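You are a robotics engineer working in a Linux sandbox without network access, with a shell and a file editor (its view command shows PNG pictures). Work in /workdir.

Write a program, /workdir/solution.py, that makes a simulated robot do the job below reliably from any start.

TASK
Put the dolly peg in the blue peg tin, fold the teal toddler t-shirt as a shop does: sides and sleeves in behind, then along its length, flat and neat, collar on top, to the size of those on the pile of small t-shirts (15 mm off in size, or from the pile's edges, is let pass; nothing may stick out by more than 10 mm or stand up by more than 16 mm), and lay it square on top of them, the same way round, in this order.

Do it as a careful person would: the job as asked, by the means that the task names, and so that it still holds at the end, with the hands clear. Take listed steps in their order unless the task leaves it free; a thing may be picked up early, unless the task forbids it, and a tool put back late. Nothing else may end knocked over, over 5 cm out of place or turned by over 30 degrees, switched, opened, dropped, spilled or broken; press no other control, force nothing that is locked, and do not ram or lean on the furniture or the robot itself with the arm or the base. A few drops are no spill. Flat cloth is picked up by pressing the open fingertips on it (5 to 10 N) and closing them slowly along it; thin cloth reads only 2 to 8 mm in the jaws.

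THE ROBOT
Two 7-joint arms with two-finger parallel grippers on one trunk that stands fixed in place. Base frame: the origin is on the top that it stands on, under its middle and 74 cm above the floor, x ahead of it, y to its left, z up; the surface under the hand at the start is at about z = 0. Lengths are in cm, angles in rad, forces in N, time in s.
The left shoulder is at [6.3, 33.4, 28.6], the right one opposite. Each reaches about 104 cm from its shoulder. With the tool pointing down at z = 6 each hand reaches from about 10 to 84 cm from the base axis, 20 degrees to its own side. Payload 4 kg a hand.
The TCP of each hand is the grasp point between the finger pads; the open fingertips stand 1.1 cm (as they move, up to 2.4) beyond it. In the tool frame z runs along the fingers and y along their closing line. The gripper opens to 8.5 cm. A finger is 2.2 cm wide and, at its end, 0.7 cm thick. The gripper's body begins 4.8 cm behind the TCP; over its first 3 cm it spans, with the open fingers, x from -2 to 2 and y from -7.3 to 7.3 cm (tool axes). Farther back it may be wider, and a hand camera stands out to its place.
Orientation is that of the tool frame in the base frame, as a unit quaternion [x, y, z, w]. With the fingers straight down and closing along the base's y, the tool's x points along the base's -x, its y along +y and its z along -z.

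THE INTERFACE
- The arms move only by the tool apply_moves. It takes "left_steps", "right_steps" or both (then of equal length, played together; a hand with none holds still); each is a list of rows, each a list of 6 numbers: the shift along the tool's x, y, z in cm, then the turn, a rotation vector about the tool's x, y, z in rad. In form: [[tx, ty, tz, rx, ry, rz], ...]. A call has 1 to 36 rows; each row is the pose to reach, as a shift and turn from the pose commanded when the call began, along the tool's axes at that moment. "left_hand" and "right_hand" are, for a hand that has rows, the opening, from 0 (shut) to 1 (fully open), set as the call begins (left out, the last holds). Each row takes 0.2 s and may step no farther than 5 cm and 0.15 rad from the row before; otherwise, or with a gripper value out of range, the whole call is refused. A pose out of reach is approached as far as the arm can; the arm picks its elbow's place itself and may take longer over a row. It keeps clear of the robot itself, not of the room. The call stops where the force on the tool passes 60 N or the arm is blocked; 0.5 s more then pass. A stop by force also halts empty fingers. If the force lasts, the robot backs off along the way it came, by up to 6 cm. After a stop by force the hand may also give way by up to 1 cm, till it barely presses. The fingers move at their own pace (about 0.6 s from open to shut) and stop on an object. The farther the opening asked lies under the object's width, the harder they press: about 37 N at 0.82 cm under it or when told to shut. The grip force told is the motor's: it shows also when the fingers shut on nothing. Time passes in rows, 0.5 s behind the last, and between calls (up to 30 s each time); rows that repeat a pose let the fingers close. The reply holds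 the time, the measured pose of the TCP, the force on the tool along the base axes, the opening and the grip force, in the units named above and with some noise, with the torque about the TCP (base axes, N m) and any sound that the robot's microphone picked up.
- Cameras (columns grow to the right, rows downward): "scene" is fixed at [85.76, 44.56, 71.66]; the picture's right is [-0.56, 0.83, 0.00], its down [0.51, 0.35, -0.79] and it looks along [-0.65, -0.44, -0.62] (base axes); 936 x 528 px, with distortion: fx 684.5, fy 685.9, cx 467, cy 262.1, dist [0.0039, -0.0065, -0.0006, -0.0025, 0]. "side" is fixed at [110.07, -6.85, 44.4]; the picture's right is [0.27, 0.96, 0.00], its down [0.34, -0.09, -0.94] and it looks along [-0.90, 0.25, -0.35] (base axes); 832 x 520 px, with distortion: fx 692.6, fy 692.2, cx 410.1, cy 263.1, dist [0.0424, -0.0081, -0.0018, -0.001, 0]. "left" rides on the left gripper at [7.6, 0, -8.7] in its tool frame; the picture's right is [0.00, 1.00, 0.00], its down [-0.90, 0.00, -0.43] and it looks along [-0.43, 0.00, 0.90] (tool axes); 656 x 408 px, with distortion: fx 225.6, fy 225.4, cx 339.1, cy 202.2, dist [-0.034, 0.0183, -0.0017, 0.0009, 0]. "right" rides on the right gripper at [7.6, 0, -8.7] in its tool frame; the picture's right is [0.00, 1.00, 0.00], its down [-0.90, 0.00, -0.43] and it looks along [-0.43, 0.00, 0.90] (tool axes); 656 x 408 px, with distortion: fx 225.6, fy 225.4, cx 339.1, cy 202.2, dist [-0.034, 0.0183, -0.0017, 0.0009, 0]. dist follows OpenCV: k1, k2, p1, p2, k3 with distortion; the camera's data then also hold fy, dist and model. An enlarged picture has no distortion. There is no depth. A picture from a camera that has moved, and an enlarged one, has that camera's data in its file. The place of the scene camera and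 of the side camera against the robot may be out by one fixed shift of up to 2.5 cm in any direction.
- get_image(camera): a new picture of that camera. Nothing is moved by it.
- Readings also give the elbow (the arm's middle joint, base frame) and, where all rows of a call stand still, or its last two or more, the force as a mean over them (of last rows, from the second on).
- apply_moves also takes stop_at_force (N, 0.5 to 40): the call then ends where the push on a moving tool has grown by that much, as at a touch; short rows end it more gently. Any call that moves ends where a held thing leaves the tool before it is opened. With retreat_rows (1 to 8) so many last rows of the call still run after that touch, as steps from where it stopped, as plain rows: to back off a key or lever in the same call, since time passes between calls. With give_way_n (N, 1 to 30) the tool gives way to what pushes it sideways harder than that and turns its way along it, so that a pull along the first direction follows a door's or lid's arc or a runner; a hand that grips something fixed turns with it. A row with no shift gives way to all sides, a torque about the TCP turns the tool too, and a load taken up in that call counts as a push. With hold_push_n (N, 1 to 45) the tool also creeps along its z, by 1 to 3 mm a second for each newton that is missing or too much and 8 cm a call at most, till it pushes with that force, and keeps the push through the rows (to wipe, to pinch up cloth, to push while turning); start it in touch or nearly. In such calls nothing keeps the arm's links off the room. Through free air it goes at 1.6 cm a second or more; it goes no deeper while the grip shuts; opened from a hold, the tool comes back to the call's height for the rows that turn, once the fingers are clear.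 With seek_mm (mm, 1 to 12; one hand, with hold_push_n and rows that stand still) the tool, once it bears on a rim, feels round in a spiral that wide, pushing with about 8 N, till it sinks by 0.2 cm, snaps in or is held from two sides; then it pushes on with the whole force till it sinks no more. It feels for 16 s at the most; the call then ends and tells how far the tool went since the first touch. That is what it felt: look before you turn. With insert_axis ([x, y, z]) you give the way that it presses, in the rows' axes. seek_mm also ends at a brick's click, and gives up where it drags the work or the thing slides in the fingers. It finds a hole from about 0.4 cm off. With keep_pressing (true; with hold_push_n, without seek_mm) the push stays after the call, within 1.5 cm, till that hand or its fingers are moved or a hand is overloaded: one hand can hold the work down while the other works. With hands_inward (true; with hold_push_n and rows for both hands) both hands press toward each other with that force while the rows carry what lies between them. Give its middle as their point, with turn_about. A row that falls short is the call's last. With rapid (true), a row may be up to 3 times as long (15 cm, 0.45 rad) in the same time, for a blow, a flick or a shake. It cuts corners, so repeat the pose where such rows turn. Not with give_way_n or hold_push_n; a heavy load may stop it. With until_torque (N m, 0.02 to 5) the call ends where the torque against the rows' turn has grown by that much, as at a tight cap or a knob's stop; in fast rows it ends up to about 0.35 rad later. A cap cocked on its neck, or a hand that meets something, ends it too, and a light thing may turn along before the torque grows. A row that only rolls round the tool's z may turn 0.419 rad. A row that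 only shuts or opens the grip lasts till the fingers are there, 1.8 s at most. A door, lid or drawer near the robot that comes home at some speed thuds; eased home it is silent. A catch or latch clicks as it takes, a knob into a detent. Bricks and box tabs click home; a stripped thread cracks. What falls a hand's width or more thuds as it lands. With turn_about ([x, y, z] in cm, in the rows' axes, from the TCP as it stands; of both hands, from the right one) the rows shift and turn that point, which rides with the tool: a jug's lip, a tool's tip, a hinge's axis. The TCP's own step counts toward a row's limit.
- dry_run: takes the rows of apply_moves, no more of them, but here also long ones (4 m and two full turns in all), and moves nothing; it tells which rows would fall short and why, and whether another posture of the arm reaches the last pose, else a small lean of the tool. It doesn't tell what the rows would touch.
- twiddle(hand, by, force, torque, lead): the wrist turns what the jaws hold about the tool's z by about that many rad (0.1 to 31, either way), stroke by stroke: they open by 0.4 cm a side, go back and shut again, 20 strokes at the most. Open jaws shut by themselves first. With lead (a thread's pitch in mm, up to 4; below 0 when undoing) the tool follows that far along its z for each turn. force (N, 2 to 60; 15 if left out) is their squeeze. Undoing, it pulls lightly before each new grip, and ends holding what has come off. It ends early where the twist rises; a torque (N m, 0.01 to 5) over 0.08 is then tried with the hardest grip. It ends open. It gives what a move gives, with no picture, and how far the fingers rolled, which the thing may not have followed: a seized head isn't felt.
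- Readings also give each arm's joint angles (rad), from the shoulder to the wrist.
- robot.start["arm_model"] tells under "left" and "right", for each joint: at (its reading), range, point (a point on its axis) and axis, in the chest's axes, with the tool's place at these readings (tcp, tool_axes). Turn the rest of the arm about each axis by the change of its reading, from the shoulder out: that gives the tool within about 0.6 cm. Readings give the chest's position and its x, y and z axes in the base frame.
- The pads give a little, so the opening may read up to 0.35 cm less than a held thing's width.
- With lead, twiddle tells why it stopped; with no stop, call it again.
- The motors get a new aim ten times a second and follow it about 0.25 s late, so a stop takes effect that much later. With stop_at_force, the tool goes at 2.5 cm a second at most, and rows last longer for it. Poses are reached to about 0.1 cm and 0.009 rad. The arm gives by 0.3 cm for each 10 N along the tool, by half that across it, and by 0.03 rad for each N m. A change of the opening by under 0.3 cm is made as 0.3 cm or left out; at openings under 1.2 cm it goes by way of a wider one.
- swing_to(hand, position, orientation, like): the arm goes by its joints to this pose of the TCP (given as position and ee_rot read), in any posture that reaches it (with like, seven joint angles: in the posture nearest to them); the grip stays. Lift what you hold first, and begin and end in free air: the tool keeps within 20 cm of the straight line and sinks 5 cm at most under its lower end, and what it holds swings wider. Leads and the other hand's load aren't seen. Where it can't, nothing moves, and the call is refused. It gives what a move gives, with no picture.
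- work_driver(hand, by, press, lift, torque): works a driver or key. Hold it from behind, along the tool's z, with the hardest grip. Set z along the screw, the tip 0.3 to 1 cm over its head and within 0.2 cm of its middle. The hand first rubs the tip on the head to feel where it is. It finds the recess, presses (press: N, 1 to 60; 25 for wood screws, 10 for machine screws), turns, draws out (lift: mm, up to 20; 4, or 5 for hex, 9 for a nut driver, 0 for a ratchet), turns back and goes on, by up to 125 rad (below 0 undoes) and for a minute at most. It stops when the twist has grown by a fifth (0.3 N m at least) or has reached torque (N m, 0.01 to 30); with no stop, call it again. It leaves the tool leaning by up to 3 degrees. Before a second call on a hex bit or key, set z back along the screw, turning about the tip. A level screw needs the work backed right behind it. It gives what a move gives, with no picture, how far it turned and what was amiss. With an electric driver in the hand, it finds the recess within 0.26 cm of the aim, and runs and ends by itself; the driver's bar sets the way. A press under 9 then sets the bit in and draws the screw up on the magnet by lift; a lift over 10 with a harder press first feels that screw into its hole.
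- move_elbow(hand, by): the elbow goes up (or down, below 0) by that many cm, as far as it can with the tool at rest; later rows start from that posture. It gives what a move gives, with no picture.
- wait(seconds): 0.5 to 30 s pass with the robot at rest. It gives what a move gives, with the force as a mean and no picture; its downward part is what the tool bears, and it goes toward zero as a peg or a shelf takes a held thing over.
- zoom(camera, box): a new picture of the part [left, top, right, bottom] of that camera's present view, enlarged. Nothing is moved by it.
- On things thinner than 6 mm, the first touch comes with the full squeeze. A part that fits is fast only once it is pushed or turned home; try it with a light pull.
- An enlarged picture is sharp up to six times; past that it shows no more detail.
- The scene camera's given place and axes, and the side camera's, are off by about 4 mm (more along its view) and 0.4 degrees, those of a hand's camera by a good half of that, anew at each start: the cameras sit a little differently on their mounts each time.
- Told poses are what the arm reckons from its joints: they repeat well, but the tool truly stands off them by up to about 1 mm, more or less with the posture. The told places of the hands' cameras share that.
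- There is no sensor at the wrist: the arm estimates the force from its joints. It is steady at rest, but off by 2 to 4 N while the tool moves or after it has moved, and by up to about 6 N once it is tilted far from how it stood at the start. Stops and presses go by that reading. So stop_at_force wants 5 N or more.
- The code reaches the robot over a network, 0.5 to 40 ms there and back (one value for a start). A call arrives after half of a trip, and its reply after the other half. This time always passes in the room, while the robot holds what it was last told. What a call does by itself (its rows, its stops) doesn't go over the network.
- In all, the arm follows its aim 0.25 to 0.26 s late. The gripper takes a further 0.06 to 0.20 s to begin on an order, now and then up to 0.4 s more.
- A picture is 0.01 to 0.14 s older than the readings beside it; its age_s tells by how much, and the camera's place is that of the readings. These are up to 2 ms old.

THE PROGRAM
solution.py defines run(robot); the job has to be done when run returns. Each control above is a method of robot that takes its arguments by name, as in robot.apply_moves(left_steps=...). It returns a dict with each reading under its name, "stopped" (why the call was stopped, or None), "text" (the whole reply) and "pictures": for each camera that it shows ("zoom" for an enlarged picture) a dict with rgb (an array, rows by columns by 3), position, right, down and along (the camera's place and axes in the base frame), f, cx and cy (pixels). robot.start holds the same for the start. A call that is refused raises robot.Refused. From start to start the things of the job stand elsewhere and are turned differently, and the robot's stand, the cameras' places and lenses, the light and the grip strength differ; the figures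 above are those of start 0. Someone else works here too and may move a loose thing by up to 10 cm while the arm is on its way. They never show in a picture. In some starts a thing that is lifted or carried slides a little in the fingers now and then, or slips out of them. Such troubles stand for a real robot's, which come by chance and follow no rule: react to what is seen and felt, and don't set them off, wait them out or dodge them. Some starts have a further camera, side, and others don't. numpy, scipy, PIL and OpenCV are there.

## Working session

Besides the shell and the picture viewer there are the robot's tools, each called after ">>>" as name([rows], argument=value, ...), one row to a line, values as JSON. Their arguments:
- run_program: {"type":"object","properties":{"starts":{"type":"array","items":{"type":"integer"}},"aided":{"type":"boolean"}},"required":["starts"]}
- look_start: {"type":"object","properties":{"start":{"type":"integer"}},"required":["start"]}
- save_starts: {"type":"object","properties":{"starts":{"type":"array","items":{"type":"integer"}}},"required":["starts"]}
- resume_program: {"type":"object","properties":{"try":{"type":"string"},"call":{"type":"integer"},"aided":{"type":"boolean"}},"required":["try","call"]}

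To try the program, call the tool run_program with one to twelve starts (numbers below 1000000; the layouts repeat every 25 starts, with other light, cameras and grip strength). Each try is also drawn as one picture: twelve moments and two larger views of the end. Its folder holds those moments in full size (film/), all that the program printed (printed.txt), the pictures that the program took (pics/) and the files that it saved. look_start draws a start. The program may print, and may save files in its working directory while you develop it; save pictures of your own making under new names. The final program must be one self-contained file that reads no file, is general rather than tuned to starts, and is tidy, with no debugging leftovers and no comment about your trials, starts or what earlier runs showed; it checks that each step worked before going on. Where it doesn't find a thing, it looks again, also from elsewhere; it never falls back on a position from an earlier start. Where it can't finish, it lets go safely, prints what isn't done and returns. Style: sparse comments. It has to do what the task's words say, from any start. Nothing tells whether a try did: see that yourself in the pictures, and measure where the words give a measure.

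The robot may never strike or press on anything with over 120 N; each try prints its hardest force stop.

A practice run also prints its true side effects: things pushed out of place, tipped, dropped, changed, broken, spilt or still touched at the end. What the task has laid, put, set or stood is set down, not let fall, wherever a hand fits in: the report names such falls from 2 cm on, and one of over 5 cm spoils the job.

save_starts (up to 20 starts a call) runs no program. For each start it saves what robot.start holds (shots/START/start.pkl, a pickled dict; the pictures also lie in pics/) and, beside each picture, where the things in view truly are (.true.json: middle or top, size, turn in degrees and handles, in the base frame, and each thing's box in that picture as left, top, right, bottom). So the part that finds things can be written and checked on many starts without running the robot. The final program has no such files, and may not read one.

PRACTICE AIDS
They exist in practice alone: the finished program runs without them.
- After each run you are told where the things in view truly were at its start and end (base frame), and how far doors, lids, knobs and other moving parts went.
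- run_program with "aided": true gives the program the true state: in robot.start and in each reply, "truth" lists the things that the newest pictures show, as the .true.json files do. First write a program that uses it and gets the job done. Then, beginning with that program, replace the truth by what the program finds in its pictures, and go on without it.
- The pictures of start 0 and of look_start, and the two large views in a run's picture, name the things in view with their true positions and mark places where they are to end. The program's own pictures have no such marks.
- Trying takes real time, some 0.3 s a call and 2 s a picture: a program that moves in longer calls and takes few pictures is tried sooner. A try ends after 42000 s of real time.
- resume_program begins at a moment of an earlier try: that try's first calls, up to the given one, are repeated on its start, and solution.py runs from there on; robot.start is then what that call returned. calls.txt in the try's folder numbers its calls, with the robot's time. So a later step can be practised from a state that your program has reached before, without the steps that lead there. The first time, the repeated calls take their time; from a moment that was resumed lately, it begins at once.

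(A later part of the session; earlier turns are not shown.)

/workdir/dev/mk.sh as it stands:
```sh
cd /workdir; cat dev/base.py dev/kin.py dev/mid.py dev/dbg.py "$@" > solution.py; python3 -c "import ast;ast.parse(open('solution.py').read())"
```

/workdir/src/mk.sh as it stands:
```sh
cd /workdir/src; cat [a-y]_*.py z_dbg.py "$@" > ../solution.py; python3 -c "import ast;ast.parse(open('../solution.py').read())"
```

```bash
cd /workdir; cat src/g_fold.py
```

```text
Move = namedtuple("Move", "poses hands cost stage frame")
CORNERS, OUTS = np.array([HEM, CUFF]), np.array([HEM_OUT, CUFF_OUT])
SIDE_RIMS, SIDE_IN = np.array([(14.45, -16.7), (21.45, 8.5)]), unit(left_of(CUFF - HEM))
KITE = np.array([(2, 1), (9, -22), (9, -36), (3, -46), (-3, -46), (-9, -36), (-9, -22), (-2, 1)])
BOTH, LENGTH = np.array([-1, 1]), np.ptp(PATTERN[:, 1])
ON_PILE = ("stacked", "pressed")
TIP_INSET, EDGE_INSET, GRIP_X = 1.4, 0.6, 6.8
PACKET_INSET, PACKET_JAWS = 1.8, 5.0
# How far the cloth comes to lie beyond the fingers, and how much the packet grows on its way.
FIRST_LEAD, SIDE_LEAD, HEM_LEAD, PACKET_LEAD, GROWTH = 2.5, 2.0, 2.0, 4.8, np.array([0.9, 1.4])
TOLERANCE, THICKNESS = 1.5, 3.1


def hold_tips(tips):
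    return Hold(np.array([tip.point - TIP_INSET * tip.out for tip in tips]), np.array([heading(tip.out) for tip in tips]))


def hold_rim(points, inward, inset=EDGE_INSET):
    """The hold with the jaws across the cloth's rim."""
    return Hold(points + inset * inward, heading(left_of(inward)))


def hold_corners(cloth, tips):
    """The hold at the ends of the rim that runs between two corners."""
    a, b = (tip.point for tip in tips)
    inward = unit(left_of(b - a))
    inward *= np.sign(dot(inward, cloth.middle - a))
    return hold_rim(np.array([cloth.rim(p + 1.8 * unit(q - p), inward) for p, q in ((a, b), (b, a))]), inward)


def hold_side(frames, side):
    return hold_rim(frames.place(SIDE_RIMS * (side, 1)), frames.way([SIDE_IN * (side, 1)]))


def side_crease(side, offset):
    return Crease(math.pi * (side < 0), offset)


def both_ways(frames, half, y):
    """The ends of a level hold in the frames, in either order."""
    return np.array([frames.place([(-k * half, y), (k * half, y)]) for k in BOTH])


class ShirtWork:
    """Spreads, folds and stacks the shirt, with a look at it before each move."""

    def __init__(self, worker, tin, shots):
        self.worker, self.room, self.planner, self.tin = worker, worker.room, worker.planner, tin
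        self.catalogue = Catalogue()
        seen = [mask for mask in (find_shirt(worker.view(shot, TABLE, 1.0)) for shot in shots) if mask is not None]
        self.place = TABLE.middle(max(seen, key=np.sum)) if seen else STATIONS[2]
        self.pile = worker.locate("pile", find_pile)[0]
        self.size = self.pile.size + (0.7, 1.1)
        self.width, self.length = self.size - GROWTH
        self.stage, self.angle = "heap", 0.0

    def run(self):
        """Starts afresh from whatever turns out badly, and grows less strict as the rounds go by."""
        for slack in np.interp(np.arange(110), (0, 30, 80, 100), (1.25, TOLERANCE - 0.05, TOLERANCE, 3)):
            cloth = self.see()
            block = cloth.block(self.angle)
            log('        slack', fm(slack, 2), 'flaws', fm([self.flaw(block, z) for z in (self.size, self.size - GROWTH, (self.width, LENGTH))]), 'offset', fm(self.offset(cloth, block)))  # DEV
            if self.stage == "pressed" and (miss := max(self.flaw(block, self.size), self.offset(cloth, block))) < slack:
                if miss > TOLERANCE:
                    break
                return
            if self.stage == "stacked" and max(self.flaw(block, self.size), self.offset(cloth, block)) < slack + 0.5:
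                self.tin.put_back()
                self.stage = "pressed" if self.press_flat() < THICKNESS + slack - 1.25 else "heap"
            elif self.stage in ("packet", *ON_PILE) and self.flaw(block, self.size - GROWTH * (self.stage == "packet")) < slack:
                self.stack(cloth, block)
            elif self.stage in ("strip", "packet") and self.flaw(block, (self.width, LENGTH)) < slack:
                self.fold_length(cloth, block)
            elif not self.tin.set_aside():
                self.open_or_fold(cloth)
        raise Trouble("the t-shirt would not lie neatly enough")

    def see(self):
        places = [self.place] + list(STATIONS)
        for tries in range(7):
            if not places:
                break
            over = places.pop(0)
            shot = self.worker.look(over)
            self.room.follow(self.worker.view(shot, TABLE, 3.2))
            z = Room.LOW + 1.0 if self.stage in ON_PILE else {"heap": 1.0, "packet": 1.2}.get(self.stage, 0.5)
            mask = find_shirt(self.worker.view(shot, TABLE, z))
            if mask is None:
                continue
            centre, radius = cv2.minEnclosingCircle(TABLE.outline(mask).astype(np.float32))
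            self.place = np.array(centre)
            if norm(self.place - over) + radius > 29 and tries < 4:
                places.insert(0, self.place)
                continue
            view = self.worker.closeup(shot, self.place, radius + 3, z, self.stage not in ("strip", "packet", *ON_PILE))
            if (mask := find_shirt(view)) is not None:
                return Cloth(view, mask)
        raise Trouble("the t-shirt is not found")

    def flaw(self, block, size):
        """How far the block is from being a clean rectangle of that size."""
        return max(np.abs(block.size - size).max(), 1.4 * block.ragged)

    def offset(self, cloth, block):
        """How far the block is from the pile's edges, going by where the pile was and by what shows of it."""
        corners = self.pile.frame.local(block.frame.place(rectangle(block.size)))
        shows = cloth.field[cloth.red & (TABLE.sample(self.room.inside, cloth.places, 0) > 1)]
        return max(np.abs(corners - rectangle(self.size)).max(), -shows.min(initial=0) - 1.5)

    def strain(self, keys):
        return self.planner.strain(self.room.stood_on(keys))

    def outlook(self, keys):
        """The cost of a later move."""
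        return self.strain(keys) + self.room.footing(keys[1][..., :2])

    def moves(self, stage, keys, frames, middle, costs=0.0):
        """The safe moves through the keys; frames and middle tell where each would leave the shirt."""
        places, angles = frames.place([middle]).reshape(-1, 2), np.ravel(frames.angle)
        return [Move(r.poses, r.hands, r.cost, stage, Frame(places[r.index % len(angles)], angles[r.index % len(angles)]))
                for r in self.planner.routes(self.room.stood_on(leaving(keys)), costs)]

    def lays(self, stage, hold, outlines, keys, later, middle):
        """The moves that lay the shirt where there is room for it; keys and later costs are functions of its frames."""
        if self.strain(pinching(hold)) > 30:
            log('        out of reach', stage, fm(hold.points), fm(self.strain(pinching(hold))))  # DEV
            return []
        frames, costs = self.planner.placements(outlines, lambda f: np.atleast_2d(self.strain(keys(f))).min(0) + later(f))
        self.parts = frames, costs, np.atleast_2d(self.strain(keys(frames))).min(0), later(frames)  # DEV
        return self.moves(stage, keys(frames), frames, middle, costs)

    def make(self, moves, opening=JAWS):
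        """Makes the cheapest move that the arms can follow; False if there is none."""
        move, done = self.worker.handle(sorted(moves, key=lambda move: move.cost), opening)
        if done:
            self.stage, (self.place, self.angle) = move.stage, move.frame
        return move is not None

    def open_or_fold(self, cloth):
        lie = cloth.lie(self.catalogue)
        if lie.misfit < 1.2 and cloth.area > 620:
            if self.stage in ("side", "strip") and self.is_half_folded(cloth, lie) and self.make(self.fold_side(cloth, lie)):
                return
            if self.spread(cloth, lie):
                return
        tips = cloth.tips()
        if self.stage == "kite" and tips:
            ends = [max(tips, key=lambda tip: tip.merit + 0.4 * end * dot(tip.point, along(self.angle))) for end in BOTH]
            span = norm(ends[0].point - ends[1].point)
            if span > 39.5 and self.make(self.hang(hold_tips(ends), span - 2 * TIP_INSET + 0.5, "hung")):
                return
            tips = ends[:1] + tips
        else:
            trail = -along(self.angle) * (0.08 if self.stage in ("hung", "cuffs") else 0)
            tips.sort(key=lambda tip: self.planner.chance.normal(0, 0.25) - tip.merit - dot(tip.point, trail))
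        if not any(self.make(self.take_tip(hold_tips([tip]))) for tip in tips):
            raise Trouble("no corner of the t-shirt is in reach")

    def take_tip(self, hold):
        """Hangs the shirt from one corner and lays it out, so that its tail is the corner farthest from that."""
        return self.lays("kite", hold, [(KITE, 1), (rectangle((6, DRAG)) - (0, 46 + DRAG / 2), 0.3)],
                         lambda f: laying(hold, f.centre, along(f.angle), 46),
                         lambda f: self.outlook(pinching(Hold(f.place([(0, 0), (0, -42)]), f.angle))), (0, -21))

    def hang(self, hold, span, stage):
        """Hangs the shirt from two far corners and lays it out, which leaves one crease between them."""
        def later(frames):
            if stage == "cuffs":
                return self.outlook(pinching(hold_rim(frames.place([(-12.7, -28), (12.7, -28)]), along(frames.angle))))
            cuffs = [Hold(frames.place([(k * half, 0), (-k * 12, -25)]), frames.angle + [math.pi / 2, -k * 0.6]) for k in BOTH]
            return np.mean([self.outlook(pinching(both)) for both in cuffs], 0)

        half = span / 2
        outline = np.array([(half + 1, 1), (half, -6), (15, -12), (14, -28), (-14, -28), (-15, -12), (-half, -6), (-half - 1, 1)])
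        return self.lays(stage, hold, [(outline, 1), (rectangle((26, DRAG)) - (0, 28 + DRAG / 2), 0.2)],
                         lambda f: laying(hold, both_ways(f, half, 0), along(f.angle), 29), later, (0, -10))

    def side_tips(self, cloth, lie, side):
        places = lie.place(CORNERS * (side, 1))
        outs = unit(places - lie.place((CORNERS - 2 * OUTS) * (side, 1)))
        return [cloth.tip(out, place, 4) for out, place in zip(outs, places)]

    def span(self, lie, hold):
        """How far apart the hands may go without straining any layer that they hold."""
        a, b = (lie.under(point) for point in hold.points)
        return norm(a[:, None] - b).min()

    def spread(self, cloth, lie):
        """Hangs the shirt from two free corners that have its crease fall open."""
        tips = {side: self.side_tips(cloth, lie, side) for side in BOTH}
        miss = {side: norm([tip.point for tip in tips[side]] - lie.place(CORNERS * (side, 1))) for side in BOTH}
        cover = {side: np.array([lie.covered(p) for p in CORNERS * (side, 1)]) for side in BOTH}
        creased, fall = lie.crease is not NO_CREASE, along(lie.crease.angle)
        log('        corners miss', fm(list(miss.values())), 'cover', fm(list(cover.values())), 'creased', creased)  # DEV
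        free = [side for side in BOTH if cover[side][0] < -1 and miss[side][0] < 3.5]
        holds = {side: hold_corners(cloth, tips[side]) for side in free
                 if cover[side][1] < 1 and (not creased or dot(fall, SIDE_IN * (side, 1)) > 0.6)}
        leads = {side: -side if cloth.print_area > 12 else side for side in BOTH}
        clean = [side for side in holds if miss[side].max() < 2 and lie.misfit < 0.7]
        if self.make([move for side in clean for move in self.first_fold(holds[side], leads[side])]):
            return True
        if self.make([move for side in holds for move in self.take_side(holds[side], self.span(lie, holds[side]), leads[side])]):
            return True
        if len(free) == 2 and (not creased or fall[1] > -0.3):
            hem = hold_corners(cloth, [tips[side][0] for side in BOTH])
            if self.make(self.take_hem(hem, self.span(lie, hem))):
                return True
        cuffs = hold_tips([tips[side][1] for side in BOTH])
        return (max(cover[side][1] for side in BOTH) < 2 and self.stage != "cuffs"
                and self.make(self.hang(cuffs, self.span(lie, cuffs), "cuffs")))

    def open_lays(self, hold, keys):
        def later(frames):
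            sides = np.sort([self.outlook(pinching(hold_side(frames, side))) for side in BOTH], 0)
            return sides[0] + 0.2 * np.minimum(sides[1], 25)

        return self.lays("open", hold, [(np.clip(PATTERN, (-HEM[0], -99), (HEM[0], 99)), 0.7), (PATTERN, 0.3)], keys, later, (0, 0))

    def take_hem(self, hold, span):
        """Hangs the shirt from its hem and lays it out."""
        return self.open_lays(hold, lambda f: laying(hold, both_ways(f, span / 2, HEM[1] + 1.5), -along(f.angle), 39, LAY_PITCH))

    def take_side(self, hold, span, lead):
        """Hangs the shirt from a hem corner and a cuff, and lays it face down with that side on the lead."""
        held = (SIDE_RIMS[0] + EDGE_INSET * SIDE_IN + np.outer((0, span), unit(CUFF - HEM))) * (lead, 1)
        return self.open_lays(hold, lambda f: laying(hold, f.place(held), -f.way([SIDE_IN * (lead, 1)]), 42, LAY_PITCH))

    def first_fold(self, hold, lead):
        """Lays the shirt face down by one side, and folds that side in without letting go."""
        def keys(frames):
            laid = laying(hold, frames.place(held), -frames.way([SIDE_IN * (lead, 1)]), 42)
            return folding(laid, frames.place(side_crease(lead, self.width / 2 + FIRST_LEAD / 2).mirrored(held)), 1.4)

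        def later(frames):
            hem, waist = (frames.place([(-GRIP_X, y), (GRIP_X, y)]) for y in (HEM[1], 0))
            return (self.outlook(self.side_fold(hold_side(frames, -lead), frames, side_crease(-lead, self.width / 2)))
                    + self.strain(self.length_fold(hem, frames, PATTERN[:, 1].max()))
                    + self.strain(self.onto_pile(waist, frames, True)))

        held, half = (SIDE_RIMS + EDGE_INSET * SIDE_IN) * (lead, 1), self.width / 2
        outlines = [(np.clip(PATTERN, (-half, -99), (half, 99)), 6), (np.minimum(PATTERN, (-half, 99)) * (lead, 1), 0.7),
                    (np.maximum(PATTERN, (half, -99)) * (lead, 1), 0.3), (np.array([(-14, 3), (-23, 4), (-27, 11), (-14, 15)]) * (lead, 1), 0.15)]
        return self.lays("side", hold, outlines, keys, later, (-4 * lead, 0))

    def is_half_folded(self, cloth, lie):
        return (lie.misfit < 0.5 and cloth.print_area < 8 and abs(math.sin(lie.crease.angle)) < 0.08
                and abs(lie.crease.offset - self.width / 2) < 1.5)

    def side_fold(self, hold, frame, crease):
        ends = crease._replace(offset=crease.offset + SIDE_LEAD / 2).mirrored(frame.local(hold.points))
        return folding(pinching(hold), frame.place(ends), 1.4)

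    def fold_side(self, cloth, lie):
        hold = hold_corners(cloth, self.side_tips(cloth, lie, -int(np.sign(math.cos(lie.crease.angle)))))
        crease = Crease(lie.crease.angle + math.pi, self.width - lie.crease.offset)
        return self.moves("strip", self.side_fold(hold, lie.frame, crease), lie.frame, (0, 0))

    def length_fold(self, rims, frame, top):
        hold = hold_rim(rims, along(frame.angle))
        ends = Crease(math.pi / 2, top - self.length - HEM_LEAD / 2).mirrored(frame.local(hold.points))
        return folding(pinching(hold), frame.place(ends), 2.0)

    def foot(self, cloth, block):
        """Two points on the rim at the block's foot."""
        places = block.frame.place([(side * GRIP_X, -block.size[1] / 2) for side in BOTH])
        return np.array([cloth.rim(place, along(block.frame.angle)) for place in places])

    def fold_length(self, cloth, block):
        """Folds the hem up to the shoulders."""
        keys = self.length_fold(self.foot(cloth, block), block.frame, block.size[1] / 2)
        if not self.make(self.moves("packet", keys, block.frame, (0, self.length / 2))):
            self.stage = "heap"

    def onto_pile(self, rims, frame, turn_over):
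        ends = self.pile.frame.place([(side * GRIP_X, PACKET_LEAD - self.size[1] / 2) for side in (-BOTH if turn_over else BOTH)])
        return stacking(hold_rim(rims, along(frame.angle), PACKET_INSET), ends, -along(self.pile.frame.angle), 19, Room.LOW)

    def stack(self, cloth, block):
        """Takes the packet by its fold, so that both halves are held, and lays it collar up on the pile."""
        if self.stage == "packet":
            self.pile = self.worker.locate("pile", find_pile)[0]
        keys = self.onto_pile(self.foot(cloth, block), block.frame, cloth.print_area < 20)
        if not self.make(self.moves("stacked", keys, self.pile.frame, (0, 0)), PACKET_JAWS):
            self.stage = "heap"

    def press_flat(self):
        """Pats the packet wherever it stands up, and gives its thickness."""
        frame, bounds = self.pile.frame, self.pile.size / 2 - (1.5, 3.5)
        for rounds_left in range(3, -1, -1):
            grid, heights = self.worker.heights(frame.centre, 14, Room.LOW + np.arange(-1.5, 7, 0.1))
            places = frame.local(grid.all_places())
            over = np.where((np.abs(places) < self.size / 2 - 0.7).all(-1), np.nan_to_num(heights) - Room.LOW + 0.2, 0)
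            over = ndimage.grey_opening(over, footprint=grid.disc(0.4))
            log('        thickness', fm(over.max()), 'median', fm(np.median(over[over > 0])))  # DEV
            keep(f'relief{rounds_left}', (grid.corner, heights, over))  # DEV
            if over.max() < THICKNESS - 0.5 or not rounds_left:
                break
            spots = []
            while over.max() > THICKNESS - 1 and len(spots) < 8:
                spot = places[np.unravel_index(over.argmax(), over.shape)]
                over[(np.abs(places - spot) < (2.0, 3.5)).all(-1)] = 0
                spots.append(np.clip(spot, -bounds, bounds))
            self.worker.pat(frame.place(sorted(spots, key=heading)), along(frame.angle), Room.LOW - 0.2)
        return over.max()
```

```bash
cd /workdir; echo 'LIMIT=(18,5400)' > src/v2.txt; sh src/mk.sh e9.py v2.txt; wc solution.py
```

```text
 1708 10091 87349 solution.py
```

>>> run_program(starts=[475,478,480,482,485,492,486,491,476,479,495,497], aided=true)

```text
start 475: the program ran to its end; ended at 599 s after 327 calls; force stops 0; side effects: none; picture: runs/035_start475/film.png
truly, at the start (base frame, cm): dolly peg middle [49.2, -2.4, 0.8], turned -30.0 degrees; peg tin top [42.7, 11.6, 0.4], turned 165.0 degrees; teal toddler t-shirt middle [10.7, 15.0, 2.3], its own corners (two of the hem, then the upper outer ends) [[6.9, 6.7, 0.2], [15.8, 8.7, 1.5], [21.1, 14.0, 1.1], [0.6, 18.4, 0.1]], the middle of its top edge [20.0, 21.4, 1.5], 24% lying open; folded red t-shirt middle [27.5, -19.0, 3.0], turned -65.0 degrees; blue peg tin middle [42.7, 11.6, 1.8], turned 165.0 degrees; folded cream t-shirt middle [28.1, -19.6, 1.0], turned -68.0 degrees
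truly, at the end (base frame, cm): dolly peg middle [43.5, 11.8, 1.2], turned -13.0 degrees; peg tin top [43.3, 11.7, 0.4], turned 166.0 degrees; teal toddler t-shirt middle [27.1, -19.5, 5.1], its own corners (two of the hem, then the upper outer ends) [[32.7, -9.6, 4.2], [36.6, -21.2, 4.6], [30.7, -16.4, 5.3], [29.8, -21.5, 5.3]], the middle of its top edge [37.1, -15.5, 4.0], 29% lying open; folded red t-shirt middle [27.5, -19.3, 3.0], turned -66.0 degrees
The peg is in the tin and the t-shirt lies folded on the pile.

start 478: the program ran to its end; ended at 932 s after 461 calls; force stops 0; side effects: none; picture: runs/035_start478/film.png
truly, at the start (base frame, cm): dolly peg middle [49.0, -4.2, 0.8], turned -53.0 degrees; peg tin top [48.9, 13.3, 0.4], turned -58.0 degrees; teal toddler t-shirt middle [18.5, 3.2, 2.3], its own corners (two of the hem, then the upper outer ends) [[13.3, -4.3, 0.2], [22.4, -3.8, 1.5], [28.5, 0.5, 1.1], [9.0, 8.3, 0.1]], the middle of its top edge [28.7, 8.0, 1.5], 24% lying open; folded red t-shirt middle [30.3, -14.7, 3.0], turned -68.0 degrees; folded cream t-shirt middle [30.9, -15.4, 1.0], turned -70.0 degrees; blue peg tin middle [48.9, 13.3, 1.8], turned -58.0 degrees
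truly, at the end (base frame, cm): dolly peg middle [6.2, 52.3, 1.2], turned -116.0 degrees; peg tin top [6.0, 52.6, 0.4], turned -116.0 degrees; teal toddler t-shirt middle [31.0, 12.5, 0.4], its own corners (two of the hem, then the upper outer ends) [[8.7, 21.8, 0.2], [31.3, 35.5, 1.2], [47.6, 15.2, 2.1], [17.5, -7.6, 0.4]], the middle of its top edge [40.8, -2.0, 0.6], 95% lying open
truly, parts that move: brown carton right top flap turns from 90 (shut) to 0 (open) degrees: -0 at the start, -0 to -0 on the way, -0 at the end; brown carton back top flap turns from 90 (shut) to 0 (open) degrees: 0 at the start, 0 to 0 on the way, 0 at the end; brown carton right wall turns from 90 (shut) to 0 (open) degrees: 2 at the start, 2 to 2 on the way, 2 at the end; brown carton back wall turns from 90 (shut) to 0 (open) degrees: 178 at the start, 178 to 178 on the way, 178 at the end; brown carton right bottom flap turns from 90 (shut) to 0 (open) degrees: -0 at the start, -0 to -0 on the way, -0 at the end
Not finished (dev limit): the t-shirt is not neatly folded on the pile; the tin is not back in its place.

start 480: the program ran to its end; ended at 777 s after 334 calls; force stops 0; side effects: none; picture: runs/035_start480/film.png
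truly, at the start (base frame, cm): dolly peg middle [35.5, -10.1, 0.8], turned -48.0 degrees; peg tin top [45.9, -4.5, 0.4], turned -40.0 degrees; teal toddler t-shirt middle [15.4, 9.6, 2.3], its own corners (two of the hem, then the upper outer ends) [[13.8, 0.8, 0.2], [22.0, 4.9, 1.5], [25.7, 11.3, 1.1], [4.7, 10.3, 0.1]], the middle of its top edge [22.7, 18.2, 1.5], 24% lying open; blue peg tin middle [45.9, -4.5, 1.8], turned -40.0 degrees; folded red t-shirt middle [16.7, -12.8, 3.0], turned -59.0 degrees; folded cream t-shirt middle [17.4, -13.2, 1.0], turned -62.0 degrees
truly, at the end (base frame, cm): dolly peg middle [17.7, 40.1, 1.2], turned -49.0 degrees; peg tin top [17.4, 40.0, 0.4], turned -49.0 degrees; teal toddler t-shirt middle [34.3, -0.4, 1.4], its own corners (two of the hem, then the upper outer ends) [[32.7, -22.1, 0.8], [38.5, -8.0, 0.1], [27.3, 18.8, 0.1], [40.6, 8.0, 1.8]], the middle of its top edge [34.0, 9.6, 0.1], 42% lying open
Not finished (dev limit): the t-shirt is not neatly folded on the pile; the tin is not back in its place.

start 482: the program ran to its end; ended at 177 s after 95 calls; force stops 0; side effects: none; picture: runs/035_start482/film.png
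truly, at the start (base frame, cm): dolly peg middle [42.3, -6.6, 0.8], turned -35.0 degrees; peg tin top [43.5, 9.6, 0.4], turned -52.0 degrees; teal toddler t-shirt middle [12.9, 9.8, 2.3], its own corners (two of the hem, then the upper outer ends) [[8.6, 1.8, 0.2], [17.6, 3.3, 1.5], [23.2, 8.3, 1.1], [2.9, 13.7, 0.1]], the middle of its top edge [22.4, 15.7, 1.5], 24% lying open; blue peg tin middle [43.5, 9.6, 1.8], turned -52.0 degrees; folded red t-shirt middle [20.6, -16.9, 3.0], turned -54.0 degrees; folded cream t-shirt middle [21.4, -17.2, 1.0], turned -57.0 degrees
truly, at the end (base frame, cm): dolly peg middle [19.5, 35.8, 1.2], turned -57.0 degrees; peg tin top [19.5, 36.1, 0.4], turned -56.0 degrees; teal toddler t-shirt middle [12.9, 9.8, 2.3], its own corners (two of the hem, then the upper outer ends) [[8.6, 1.8, 0.2], [17.6, 3.3, 1.5], [23.2, 8.3, 1.1], [2.9, 13.7, 0.1]], the middle of its top edge [22.4, 15.7, 1.5], 24% lying open; blue peg tin middle [19.5, 36.1, 1.8], turned -56.0 degrees
Not finished (the tin is not found): the t-shirt is not neatly folded on the pile; the tin is not back in its place.

start 485: the program ran to its end; ended at 804 s after 348 calls; force stops 0; side effects: none; picture: runs/035_start485/film.png
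truly, at the start (base frame, cm): dolly peg middle [37.4, -3.6, 0.8], turned 154.0 degrees; peg tin top [49.4, 3.7, 0.4], turned -47.0 degrees; teal toddler t-shirt middle [14.1, 9.4, 2.3], its own corners (two of the hem, then the upper outer ends) [[10.0, 1.3, 0.2], [19.0, 3.0, 1.5], [24.5, 8.2, 1.1], [4.0, 13.1, 0.1]], the middle of its top edge [23.5, 15.6, 1.5], 24% lying open; blue peg tin middle [49.4, 3.7, 1.8], turned -47.0 degrees; folded red t-shirt middle [21.5, -18.0, 3.0], turned -29.0 degrees; folded cream t-shirt middle [22.0, -17.6, 1.0], turned -31.0 degrees
truly, at the end (base frame, cm): dolly peg middle [49.4, 3.4, 1.2], turned 134.0 degrees; peg tin top [49.4, 3.4, 0.4], turned -47.0 degrees; teal toddler t-shirt middle [30.2, -1.3, 0.8], its own corners (two of the hem, then the upper outer ends) [[10.8, 8.1, 2.2], [33.0, 9.8, 0.6], [42.8, -18.7, 0.4], [34.1, 16.4, 0.7]], the middle of its top edge [43.3, -5.4, 0.2], 53% lying open; blue peg tin middle [49.4, 3.4, 1.8], turned -47.0 degrees
Not finished (dev limit): the t-shirt is not neatly folded on the pile.

start 492: the program ran to its end; ended at 832 s after 363 calls; force stops 0; side effects: none; picture: runs/035_start492/film.png
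truly, at the start (base frame, cm): dolly peg middle [40.7, -11.6, 0.8], turned -38.0 degrees; peg tin top [40.7, 2.8, 0.4], turned 115.0 degrees; teal toddler t-shirt middle [15.0, 8.9, 2.3], its own corners (two of the hem, then the upper outer ends) [[11.1, 0.7, 0.2], [20.1, 2.6, 1.5], [25.4, 7.9, 1.1], [4.9, 12.4, 0.1]], the middle of its top edge [24.3, 15.3, 1.5], 24% lying open; blue peg tin middle [40.7, 2.8, 1.8], turned 115.0 degrees; folded red t-shirt middle [19.4, -14.5, 3.0], turned -59.0 degrees; folded cream t-shirt middle [20.1, -15.0, 1.0], turned -61.0 degrees
truly, at the end (base frame, cm): dolly peg middle [19.8, 36.9, 1.2], turned -48.0 degrees; peg tin top [19.4, 37.0, 0.4], turned 132.0 degrees; teal toddler t-shirt middle [42.3, 6.5, 0.7], its own corners (two of the hem, then the upper outer ends) [[38.3, -16.4, 0.2], [19.5, 5.3, 1.1], [33.5, 27.2, 1.1], [62.1, -3.3, 0.9]], the middle of its top edge [46.6, 8.1, 0.6], 76% lying open; blue peg tin middle [19.4, 37.0, 1.8], turned 132.0 degrees
Not finished (dev limit): the t-shirt is not neatly folded on the pile; the tin is not back in its place.

start 486: the program ran to its end; ended at 802 s after 363 calls; force stops 0; side effects: none; picture: runs/035_start486/film.png
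truly, at the start (base frame, cm): dolly peg middle [38.3, -21.7, 0.8], turned -42.0 degrees; peg tin top [48.2, -18.5, 0.4], turned -22.0 degrees; teal toddler t-shirt middle [9.9, -16.0, 2.3], its own corners (two of the hem, then the upper outer ends) [[3.0, -22.0, 0.2], [12.0, -23.8, 1.5], [19.0, -21.1, 1.1], [2.0, -8.8, 0.1]], the middle of its top edge [20.9, -13.9, 1.5], 24% lying open; folded red t-shirt middle [22.6, -43.9, 3.0], turned -22.0 degrees; folded cream t-shirt middle [23.0, -43.4, 1.0], turned -25.0 degrees; blue peg tin middle [48.2, -18.5, 1.8], turned -22.0 degrees
truly, at the end (base frame, cm): dolly peg middle [13.8, 22.2, 1.2], turned 38.0 degrees; peg tin top [12.7, 22.2, 0.4], turned 38.0 degrees; teal toddler t-shirt middle [27.0, -14.4, 0.7], its own corners (two of the hem, then the upper outer ends) [[7.5, -8.8, 0.8], [11.9, -2.9, 2.3], [33.9, -21.5, 1.9], [36.3, -16.3, 2.4]], the middle of its top edge [42.9, -22.1, 0.2], 57% lying open; folded red t-shirt middle [23.5, -45.4, 3.0], turned -21.0 degrees; folded cream t-shirt middle [23.9, -44.1, 1.0], turned -23.0 degrees
truly, parts that move: brown carton right top flap turns from 90 (shut) to 0 (open) degrees: -0 at the start, -0 to -0 on the way, -0 at the end; brown carton back top flap turns from 90 (shut) to 0 (open) degrees: 0 at the start, 0 to 0 on the way, 0 at the end; brown carton right wall turns from 90 (shut) to 0 (open) degrees: 2 at the start, 2 to 2 on the way, 2 at the end
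Not finished (dev limit): the t-shirt is not neatly folded on the pile; the tin is not back in its place.

start 491: the program ran to its end; ended at 878 s after 375 calls; force stops 0; side effects: none; picture: runs/035_start491/film.png
truly, at the start (base frame, cm): dolly peg middle [47.5, -3.6, 0.8], turned 141.0 degrees; peg tin top [53.0, 8.3, 0.4], turned -73.0 degrees; teal toddler t-shirt middle [10.7, 12.6, 2.3], its own corners (two of the hem, then the upper outer ends) [[7.4, 4.2, 0.2], [16.2, 6.7, 1.5], [21.1, 12.3, 1.1], [0.4, 15.4, 0.1]], the middle of its top edge [19.5, 19.7, 1.5], 24% lying open; folded red t-shirt middle [25.8, -12.7, 3.0], turned -30.0 degrees; blue peg tin middle [53.0, 8.3, 1.8], turned -73.0 degrees; folded cream t-shirt middle [26.4, -12.3, 1.0], turned -32.0 degrees
truly, at the end (base frame, cm): dolly peg middle [7.5, 52.3, 1.2], turned 50.0 degrees; peg tin top [7.8, 52.1, 0.4], turned -130.0 degrees; teal toddler t-shirt middle [49.3, 0.0, 1.9], its own corners (two of the hem, then the upper outer ends) [[39.2, 6.2, 0.1], [45.4, -3.9, 0.2], [48.3, -0.4, 0.1], [34.5, 9.4, 0.4]], the middle of its top edge [49.8, 0.4, 0.2], 30% lying open
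truly, parts that move: brown carton right top flap turns from 90 (shut) to 0 (open) degrees: -0 at the start, -0 to -0 on the way, -0 at the end; brown carton back top flap turns from 90 (shut) to 0 (open) degrees: 0 at the start, 0 to 0 on the way, 0 at the end; brown carton right wall turns from 90 (shut) to 0 (open) degrees: 2 at the start, 2 to 2 on the way, 2 at the end; brown carton back wall turns from 90 (shut) to 0 (open) degrees: 178 at the start, 178 to 178 on the way, 178 at the end; brown carton right bottom flap turns from 90 (shut) to 0 (open) degrees: -0 at the start, -0 to -0 on the way, -0 at the end; brown carton back bottom flap turns from 90 (shut) to 0 (open) degrees: 0 at the start, 0 to 0 on the way, 0 at the end
Not finished (dev limit): the t-shirt is not neatly folded on the pile; the tin is not back in its place.

start 476: the program ran to its end; ended at 802 s after 377 calls; force stops 0; side effects: none; picture: runs/035_start476/film.png
truly, at the start (base frame, cm): dolly peg middle [50.2, 8.6, 0.8], turned 22.0 degrees; peg tin top [46.1, 21.7, 0.4], turned 7.0 degrees; teal toddler t-shirt middle [22.0, -3.5, 2.3], its own corners (two of the hem, then the upper outer ends) [[22.3, -12.6, 0.2], [29.4, -6.9, 1.5], [31.7, 0.3, 1.1], [11.4, -5.1, 0.1]], the middle of its top edge [27.3, 6.4, 1.5], 24% lying open; folded red t-shirt middle [48.3, -9.8, 3.0], turned -21.0 degrees; folded cream t-shirt middle [49.2, -9.9, 1.0], turned -24.0 degrees; blue peg tin middle [46.1, 21.7, 1.8], turned 7.0 degrees
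truly, at the end (base frame, cm): dolly peg middle [48.4, 21.7, 1.2], turned 5.0 degrees; peg tin top [48.5, 21.9, 0.4], turned 6.0 degrees; teal toddler t-shirt middle [32.7, 6.0, 0.8], its own corners (two of the hem, then the upper outer ends) [[30.0, 15.5, 1.7], [56.1, 9.5, 0.8], [34.0, 26.6, 0.7], [17.9, -13.5, 1.1]], the middle of its top edge [18.6, 8.2, 0.2], 62% lying open
Not finished (dev limit): the t-shirt is not neatly folded on the pile.

start 479: the program ran to its end; ended at 905 s after 400 calls; force stops 0; side effects: none; picture: runs/035_start479/film.png
truly, at the start (base frame, cm): dolly peg middle [41.3, 8.3, 0.8], turned -19.0 degrees; peg tin top [51.6, 25.3, 0.4], turned -21.0 degrees; teal toddler t-shirt middle [20.9, 2.7, 2.3], its own corners (two of the hem, then the upper outer ends) [[22.0, -6.3, 0.2], [28.5, 0.1, 1.5], [30.2, 7.4, 1.1], [10.4, 0.1, 0.1]], the middle of its top edge [25.2, 13.1, 1.5], 24% lying open; folded red t-shirt middle [42.5, -12.1, 3.0], turned 12.0 degrees; folded cream t-shirt middle [42.7, -11.4, 1.0], turned 10.0 degrees; blue peg tin middle [51.6, 25.3, 1.8], turned -21.0 degrees
truly, at the end (base frame, cm): dolly peg middle [52.1, 24.4, 1.2], turned -22.0 degrees; peg tin top [51.9, 24.8, 0.4], turned -23.0 degrees; teal toddler t-shirt middle [32.5, 10.1, 0.7], its own corners (two of the hem, then the upper outer ends) [[34.5, 17.6, 0.2], [50.2, 13.2, 0.7], [29.0, 31.6, 0.5], [21.9, -12.1, 0.2]], the middle of its top edge [16.3, 11.3, 0.2], 71% lying open; blue peg tin middle [51.9, 24.8, 1.8], turned -23.0 degrees
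Not finished (dev limit): the t-shirt is not neatly folded on the pile.

start 495: the program ran to its end; ended at 175 s after 95 calls; force stops 0; side effects: none; picture: runs/035_start495/film.png
truly, at the start (base frame, cm): dolly peg middle [48.1, 3.8, 0.8], turned 28.0 degrees; peg tin top [42.1, 18.6, 0.4], turned 180.0 degrees; teal toddler t-shirt middle [21.3, 2.5, 2.3], its own corners (two of the hem, then the upper outer ends) [[22.8, -6.4, 0.2], [29.0, 0.2, 1.5], [30.4, 7.6, 1.1], [11.0, -0.4, 0.1]], the middle of its top edge [25.3, 13.1, 1.5], 24% lying open; folded red t-shirt middle [41.7, -13.4, 3.0], turned 2.0 degrees; folded cream t-shirt middle [42.3, -12.7, 1.0], turned 0.0 degrees; blue peg tin middle [42.1, 18.6, 1.8], turned 180.0 degrees
truly, at the end (base frame, cm): dolly peg middle [0.7, 20.8, 1.2], turned -29.0 degrees; peg tin top [0.3, 21.0, 0.4], turned 151.0 degrees; teal toddler t-shirt middle [21.3, 2.5, 2.3], its own corners (two of the hem, then the upper outer ends) [[22.8, -6.4, 0.2], [29.0, 0.2, 1.5], [30.4, 7.6, 1.1], [11.0, -0.4, 0.1]], the middle of its top edge [25.2, 13.1, 1.5], 24% lying open; blue peg tin middle [0.3, 21.0, 1.8], turned 151.0 degrees; green tape gun middle [-19.2, 2.9, 2.9], turned 95.0 degrees
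truly, parts that move: brown carton right top flap turns from 90 (shut) to 0 (open) degrees: -0 at the start, -0 to -0 on the way, -0 at the end; brown carton right wall turns from 90 (shut) to 0 (open) degrees: 2 at the start, 2 to 2 on the way, 2 at the end; brown carton back top flap turns from 90 (shut) to 0 (open) degrees: 0 at the start, 0 to 0 on the way, 0 at the end; brown carton back wall turns from 90 (shut) to 0 (open) degrees: 178 at the start, 178 to 178 on the way, 178 at the end
Not finished (the tin is not found): the t-shirt is not neatly folded on the pile; the tin is not back in its place.

start 497: the program ran to its end; ended at 720 s after 301 calls; force stops 0; side effects: none; picture: runs/035_start497/film.png
truly, at the start (base frame, cm): dolly peg middle [45.1, -41.7, 0.8], turned -78.0 degrees; peg tin top [48.9, -27.7, 0.4], turned -93.0 degrees; teal toddler t-shirt middle [34.9, -8.0, 2.3], its own corners (two of the hem, then the upper outer ends) [[26.0, -10.0, 0.2], [33.0, -15.9, 1.5], [40.4, -16.8, 1.1], [31.4, 2.1, 0.1]], the middle of its top edge [45.6, -11.4, 1.5], 24% lying open; blue peg tin middle [48.9, -27.7, 1.8], turned -93.0 degrees; folded red t-shirt middle [25.8, -36.1, 3.0], turned -94.0 degrees; folded cream t-shirt middle [26.3, -36.8, 1.0], turned -96.0 degrees
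truly, at the end (base frame, cm): dolly peg middle [48.6, -28.3, 1.2], turned -92.0 degrees; peg tin top [48.9, -27.7, 0.4], turned -93.0 degrees; teal toddler t-shirt middle [37.8, 2.1, 0.5], its own corners (two of the hem, then the upper outer ends) [[55.3, -2.2, 1.1], [38.8, -21.6, 2.0], [14.4, -2.5, 0.3], [44.5, 20.8, 0.8]], the middle of its top edge [28.3, 16.8, 0.2], 93% lying open; brown carton back top flap middle [38.4, 56.5, 1.1], turned to 0.0 degrees (shut 90.0, open 0.0); brown carton right top flap middle [38.0, 53.0, 0.4], turned to -0.0 degrees (shut 90.0, open 0.0); green tape gun middle [32.9, 34.2, 2.9], turned 5.0 degrees; brown carton back wall middle [29.5, 56.5, 1.1], turned to 178.0 degrees (shut 90.0, open 0.0); brown carton right wall middle [29.5, 53.0, 0.4], turned to 2.0 degrees (shut 90.0, open 0.0); folded red t-shirt middle [25.8, -36.1, 3.0], turned -94.0 degrees; brown carton front top flap middle [38.4, 71.5, 0.2], turned to 0.0 degrees (shut 90.0, open 0.0); blue peg tin middle [48.9, -27.7, 1.8], turned -93.0 degrees; folded cream t-shirt middle [26.3, -36.8, 1.0], turned -96.0 degrees; brown carton left top flap middle [38.0, 75.0, 0.8], turned to 0.0 degrees (shut 90.0, open 0.0); brown carton right bottom flap middle [21.0, 53.0, 0.4], turned to -0.0 degrees (shut 90.0, open 0.0); brown carton back bottom flap middle [20.6, 56.5, 1.1], turned to 0.0 degrees (shut 90.0, open 0.0); brown carton left wall middle [29.5, 75.0, 0.8], turned to 2.0 degrees (shut 90.0, open 0.0)
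truly, parts that move: brown carton back top flap turns from 90 (shut) to 0 (open) degrees: 0 at the start, 0 to 0 on the way, 0 at the end; brown carton right top flap turns from 90 (shut) to 0 (open) degrees: -0 at the start, -0 to -0 on the way, -0 at the end; brown carton back wall turns from 90 (shut) to 0 (open) degrees: 178 at the start, 178 to 178 on the way, 178 at the end; brown carton right wall turns from 90 (shut) to 0 (open) degrees: 2 at the start, 2 to 2 on the way, 2 at the end; brown carton front top flap turns from 90 (shut) to 0 (open) degrees: 0 at the start, 0 to 0 on the way, 0 at the end; brown carton left top flap turns from 90 (shut) to 0 (open) degrees: 0 at the start, 0 to 0 on the way, 0 at the end; brown carton right bottom flap turns from 90 (shut) to 0 (open) degrees: -0 at the start, -0 to -0 on the way, -0 at the end; brown carton back bottom flap turns from 90 (shut) to 0 (open) degrees: 0 at the start, 0 to 0 on the way, 0 at the end
Not finished (dev limit): the t-shirt is not neatly folded on the pile.
```

```bash
cd /workdir; cat dev/seq.sh; sh dev/seq.sh 035
```

```text
cd /workdir; for d in $(ls -d runs/$1_start* | sort -t t -k3 -n); do echo -n "${d##*start}: "; grep -E "^MOVE|NO ROUTE|pinch False|carry False|^end|Error" $d/log.txt | sed -E 's/.*pinch False.*/(p!)/; s/.*carry False.*/(c!)/; s/MOVE //; s/ +NO ROUTE.*/NR/' | tr '\n' ' '; tail -1 $d/printed.txt | cut -c1-60; done
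475: kite hung cuffs open open side strip open side strip packet stacked end 2810 The peg is in the tin and the t-shirt lies folded on the pil
476: kite hung cuffs open side strip packet kite hung cuffs open open side (c!) side strip NR kite kite hung end 3403 Not finished (dev limit): the t-shirt is not neatly folded o
478: kite hung open side NR open NR kite hung cuffs open open open side (c!) side strip cuffs kite hung cuffs open open end 3900 Not finished (dev limit): the t-shirt is not neatly folded o
479: kite kite hung cuffs open side NR side strip packet kite kite hung open side NR open open side kite hung end 3681 Not finished (dev limit): the t-shirt is not neatly folded o
480: kite kite hung cuffs (c!) kite hung cuffs open open side kite hung open side kite open side (c!) kite end 3723 Not finished (dev limit): the t-shirt is not neatly folded o
482: end 179 Not finished (the tin is not found): the t-shirt is not neat
485: kite hung cuffs open open side kite hung open open cuffs open open side open side kite hung end 3819 Not finished (dev limit): the t-shirt is not neatly folded o
486: kite NR kite hung kite hung open open side strip packet stacked kite hung kite hung cuffs open side strip end 3410 Not finished (dev limit): the t-shirt is not neatly folded o
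491: kite hung cuffs open open side open cuffs open side (c!) NR kite hung cuffs open side strip packet kite end 3667 Not finished (dev limit): the t-shirt is not neatly folded o
492: kite hung cuffs open open (c!) cuffs open open open side strip open kite kite hung kite hung cuffs end 3627 Not finished (dev limit): the t-shirt is not neatly folded o
495: end 185 Not finished (the tin is not found): the t-shirt is not neat
497: kite hung cuffs open open side kite kite hung cuffs open open side strip NR kite hung cuffs open end 3555 Not finished (dev limit): the t-shirt is not neatly folded o
```

View /workdir/runs/035_start475/film.png

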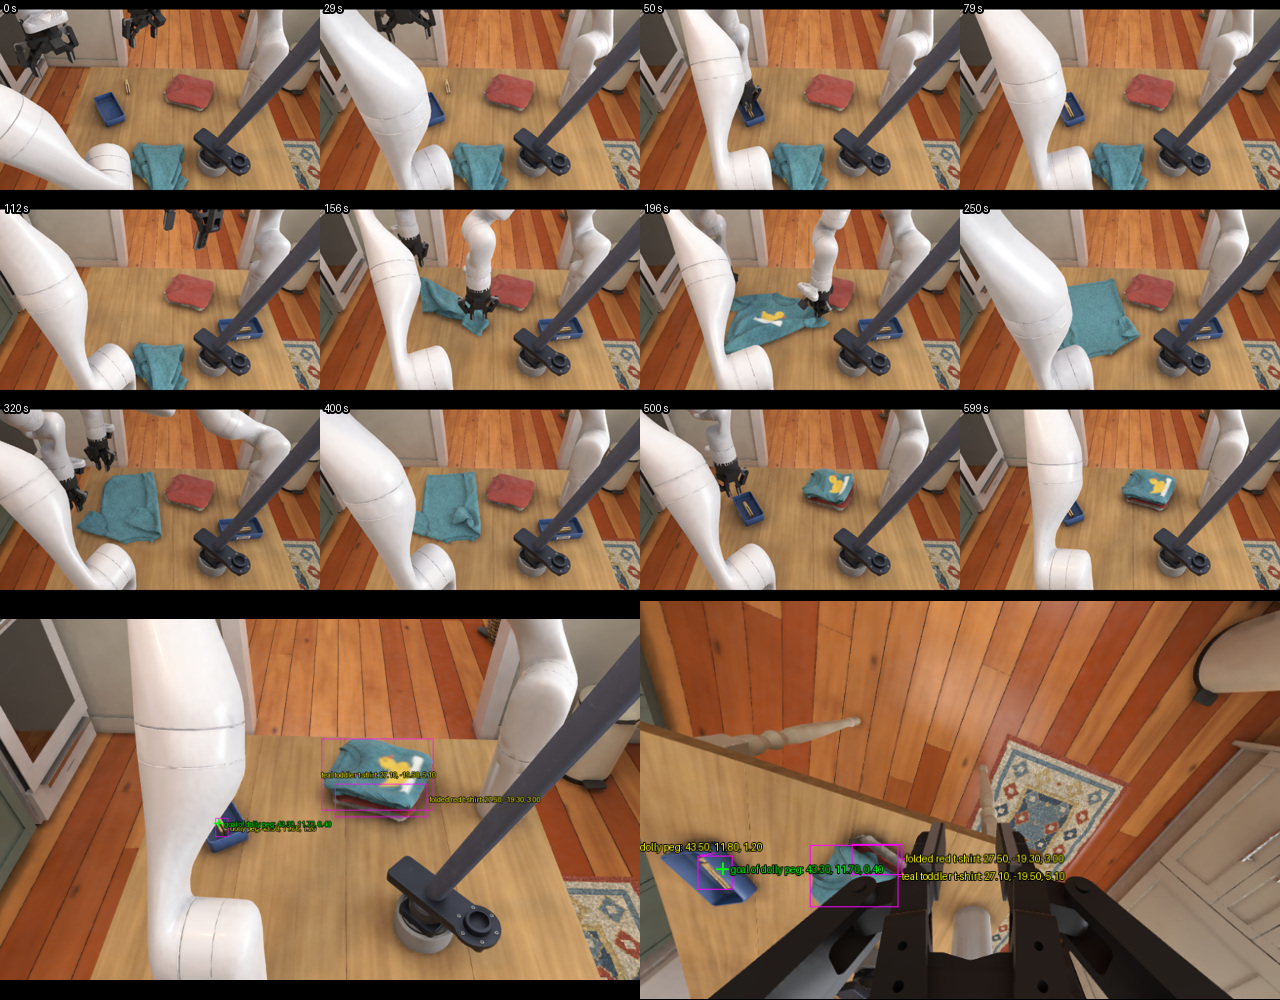

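```bash
cd /workdir; cat dev/tops.py dev/pick.py dev/stat.py; python3 dev/tops.py 035 1 19 200 475,476,478,479,480
```

```text
import sys,glob,cv2,numpy as np,re
run=sys.argv[1]; lo,hi=int(sys.argv[2]),int(sys.argv[3]); w=int(sys.argv[4]) if len(sys.argv)>4 else 260
dirs=sorted(glob.glob(f'/workdir/runs/{run}_start*'),key=lambda d:int(d.split('start')[1]))
if len(sys.argv)>5: dirs=[d for d in dirs if d.split('start')[1] in sys.argv[5].split(',')]
rows=[]
for d in dirs:
    fs={int(re.search(r'top(\d+)',f).group(1)):f for f in glob.glob(d+'/top*.jpg')}; r=[]
    for i in range(lo,hi+1):
        j=i if i>0 else max(fs,default=0)+i
        im=cv2.resize(cv2.imread(fs[j]),(w,w),interpolation=cv2.INTER_AREA) if j in fs else np.zeros((w,w,3),np.uint8)
        if j in fs:
            t=d.split('start')[1]+' '+fs[j].split('/top')[1][:-4]
            cv2.putText(im,t,(3,w-6),0,.45,(0,0,0),3); cv2.putText(im,t,(3,w-6),0,.45,(0,255,255),1)
        r.append(im)
    rows.append(np.hstack(r))
k=max(1,2000//rows[0].shape[1])
while len(rows)%k: rows.append(rows[0]*0)
cv2.imwrite('/workdir/v/s.jpg',np.vstack([np.hstack(rows[i:i+k]) for i in range(0,len(rows),k)]),[1,88])
import sys,glob,cv2,numpy as np,re
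# pick.py RUN width cols  start:n,start:n,... | stage
run=sys.argv[1]; w=int(sys.argv[2]); k=int(sys.argv[3]); fs=[]
for a in sys.argv[4].split(','):
    if ':' in a:
        s,n=a.split(':'); fs+=glob.glob(f'/workdir/runs/{run}_start{s}/top{n}_*.jpg')
    else: fs+=sorted(glob.glob(f'/workdir/runs/{run}_start*/top*_{a}.jpg'),key=lambda f:[int(x) for x in re.findall(r'\d+',f)])
ims=[]
for f in fs:
    im=cv2.resize(cv2.imread(f),(w,w),interpolation=cv2.INTER_AREA); t=re.search(r'start(\d+)',f).group(1)+' '+f.split('/top')[1][:-4]
    cv2.putText(im,t,(3,w-6),0,.5,(0,0,0),3); cv2.putText(im,t,(3,w-6),0,.5,(0,255,255),1); ims.append(im)
while len(ims)%k: ims.append(ims[0]*0)
cv2.imwrite('/workdir/v/s.jpg',np.vstack([np.hstack(ims[i:i+k]) for i in range(0,len(ims),k)]),[1,90])
import sys,glob,re,ast,numpy as np
run=sys.argv[1]; mode=sys.argv[2] if len(sys.argv)>2 else 'pm'
for d in sorted(glob.glob(f'/workdir/runs/{run}_start*'),key=lambda d:int(d.split('start')[1])):
    L=open(d+'/log.txt').read().split('\n'); print(d.split('start')[1],L[0][8:].replace("'",''))
    P=[];M=[];mv='';st=''
    for i,l in enumerate(L):
        if l.startswith('MOVE'): mv=l[5:]
        m=re.search(r' pinch (True|False) (\{.*?\})',l)
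        if m and mv not in('kite','hung','cuffs'):
            q=ast.literal_eval(m.group(2)); w=dict(zip(('left','right'),re.findall(r' w([\d.]+) ',l))); F=dict(zip(('left','right'),re.findall(r'F\[[^\]]*, ([-\d.]+)\]',l)))
            P.append(f"{mv[:3]}{'' if m.group(1)=='True' else '!'}"+'/'.join(f"{w[s]}" +(f"(l{np.hypot(*q[s][4:]):.2f} F{float(F[s]):.0f})" if 'F' in mode else '') for s in q))
        m=re.search(r'SEE \d+ (\w+)',l)
        if m:
            st=m.group(1); blk='\n'.join(L[i:i+6]); top=re.search(r'top ([\d.]+)',blk); top=top.group(1) if top else ''
            sz=re.search(r'size (\[.*?\]) ragged ([\d.]+)',blk); lie=re.search(r'crease ([-\d.]+) ([-\d.]+) misfit ([\d.]+)',blk)
            if st=='side': M.append(f'side {(float(lie.group(1))+90)%180-90:.0f}° {lie.group(2)} m{lie.group(3)} t{top}')
            if st in('strip','packet','stacked'): M.append(f'{st} {sz.group(1)} r{sz.group(2)} t{top}')
            if st=='stacked':
                c=np.array(ast.literal_eval(re.search(r'vs pile (\[\[.*\]\])',blk).group(1))); M[-1]+=f' off {c.mean(0).round(1).tolist()} max {np.abs(c).max()}'
        if 'thickness' in l: M.append('H'+re.sub(r' +(thickness|median) ','/',l))
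    M=[m for i,m in enumerate(M) if i==0 or m!=M[i-1]]
    if 'p' in mode: print('   ',' '.join(P))
    if 'm' in mode: print('   ',' | '.join(M).replace(', ',','))
```

```bash
cd /workdir; python3 dev/stat.py 035 m; python3 dev/pick.py 035 330 6 side
```

```text
475 None
    side 1° 9.1 m0.45 t2.7 | strip [17.6,39.1] r1.0 t3.3 | side 0° 8.7 m0.26 t3.9 | strip [17.3,39.0] r0.2 t3.7 | packet [17.6,19.8] r0.4 t3.6 | stacked [17.1,19.0] r0.5 t8.4 off [-0.2,1.0] max 1.7 | H/4.3/2.7 | H/3.3/2.2 | H/3.1/2.0 | H/2.8/1.9
476 None
    side -0° 8.2 m0.22 t2.1 | strip [18.1,38.7] r0.6 t2.3 | packet [18.5,19.9] r0.3 t3.7 | side -1° 9.5 m0.41 t2.5 | strip [16.7,38.4] r0.6 t2.9
478 None
    side 4° 9.0 m0.38 t2.2 | strip [16.6,39.8] r0.5 t3.0
479 None
    side -1° 9.4 m0.39 t2.3 | side 2° 8.3 m0.25 t2.5 | strip [17.9,39.2] r0.4 t3.3 | packet [18.5,21.0] r0.3 t3.7 | side 5° 8.1 m0.64 t3.4
480 None
    side -1° 8.5 m0.59 t5.4 | side -1° 8.5 m0.70 t5.3
482 None
    
485 None
    side 4° 8.0 m0.61 t3.2 | side 3° 8.2 m0.62 t4.0 | side 4° 7.9 m0.76 t3.1
486 None
    side -2° 9.1 m0.37 t2.7 | strip [17.3,38.6] r0.4 t3.4 | packet [17.6,19.4] r0.4 t3.2 | stacked [18.7,18.3] r0.8 t9.4 off [-0.2,-0.6] max 1.9 | side -1° 8.5 m0.33 t2.1 | strip [17.7,39.1] r0.3 t2.8
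491 None
    side -0° 8.5 m0.51 t2.4 | side -0° 8.8 m0.26 t4.3 | strip [17.4,38.9] r0.5 t4.7 | packet [17.9,20.3] r0.3 t3.3
492 None
    side 3° 7.9 m0.34 t2.5 | strip [17.5,38.5] r1.1 t3.8
495 None
    
497 None
    side -1° 8.5 m0.82 t2.9 | side 2° 8.7 m0.24 t2.0 | strip [16.6,38.2] r0.8 t3.9
```

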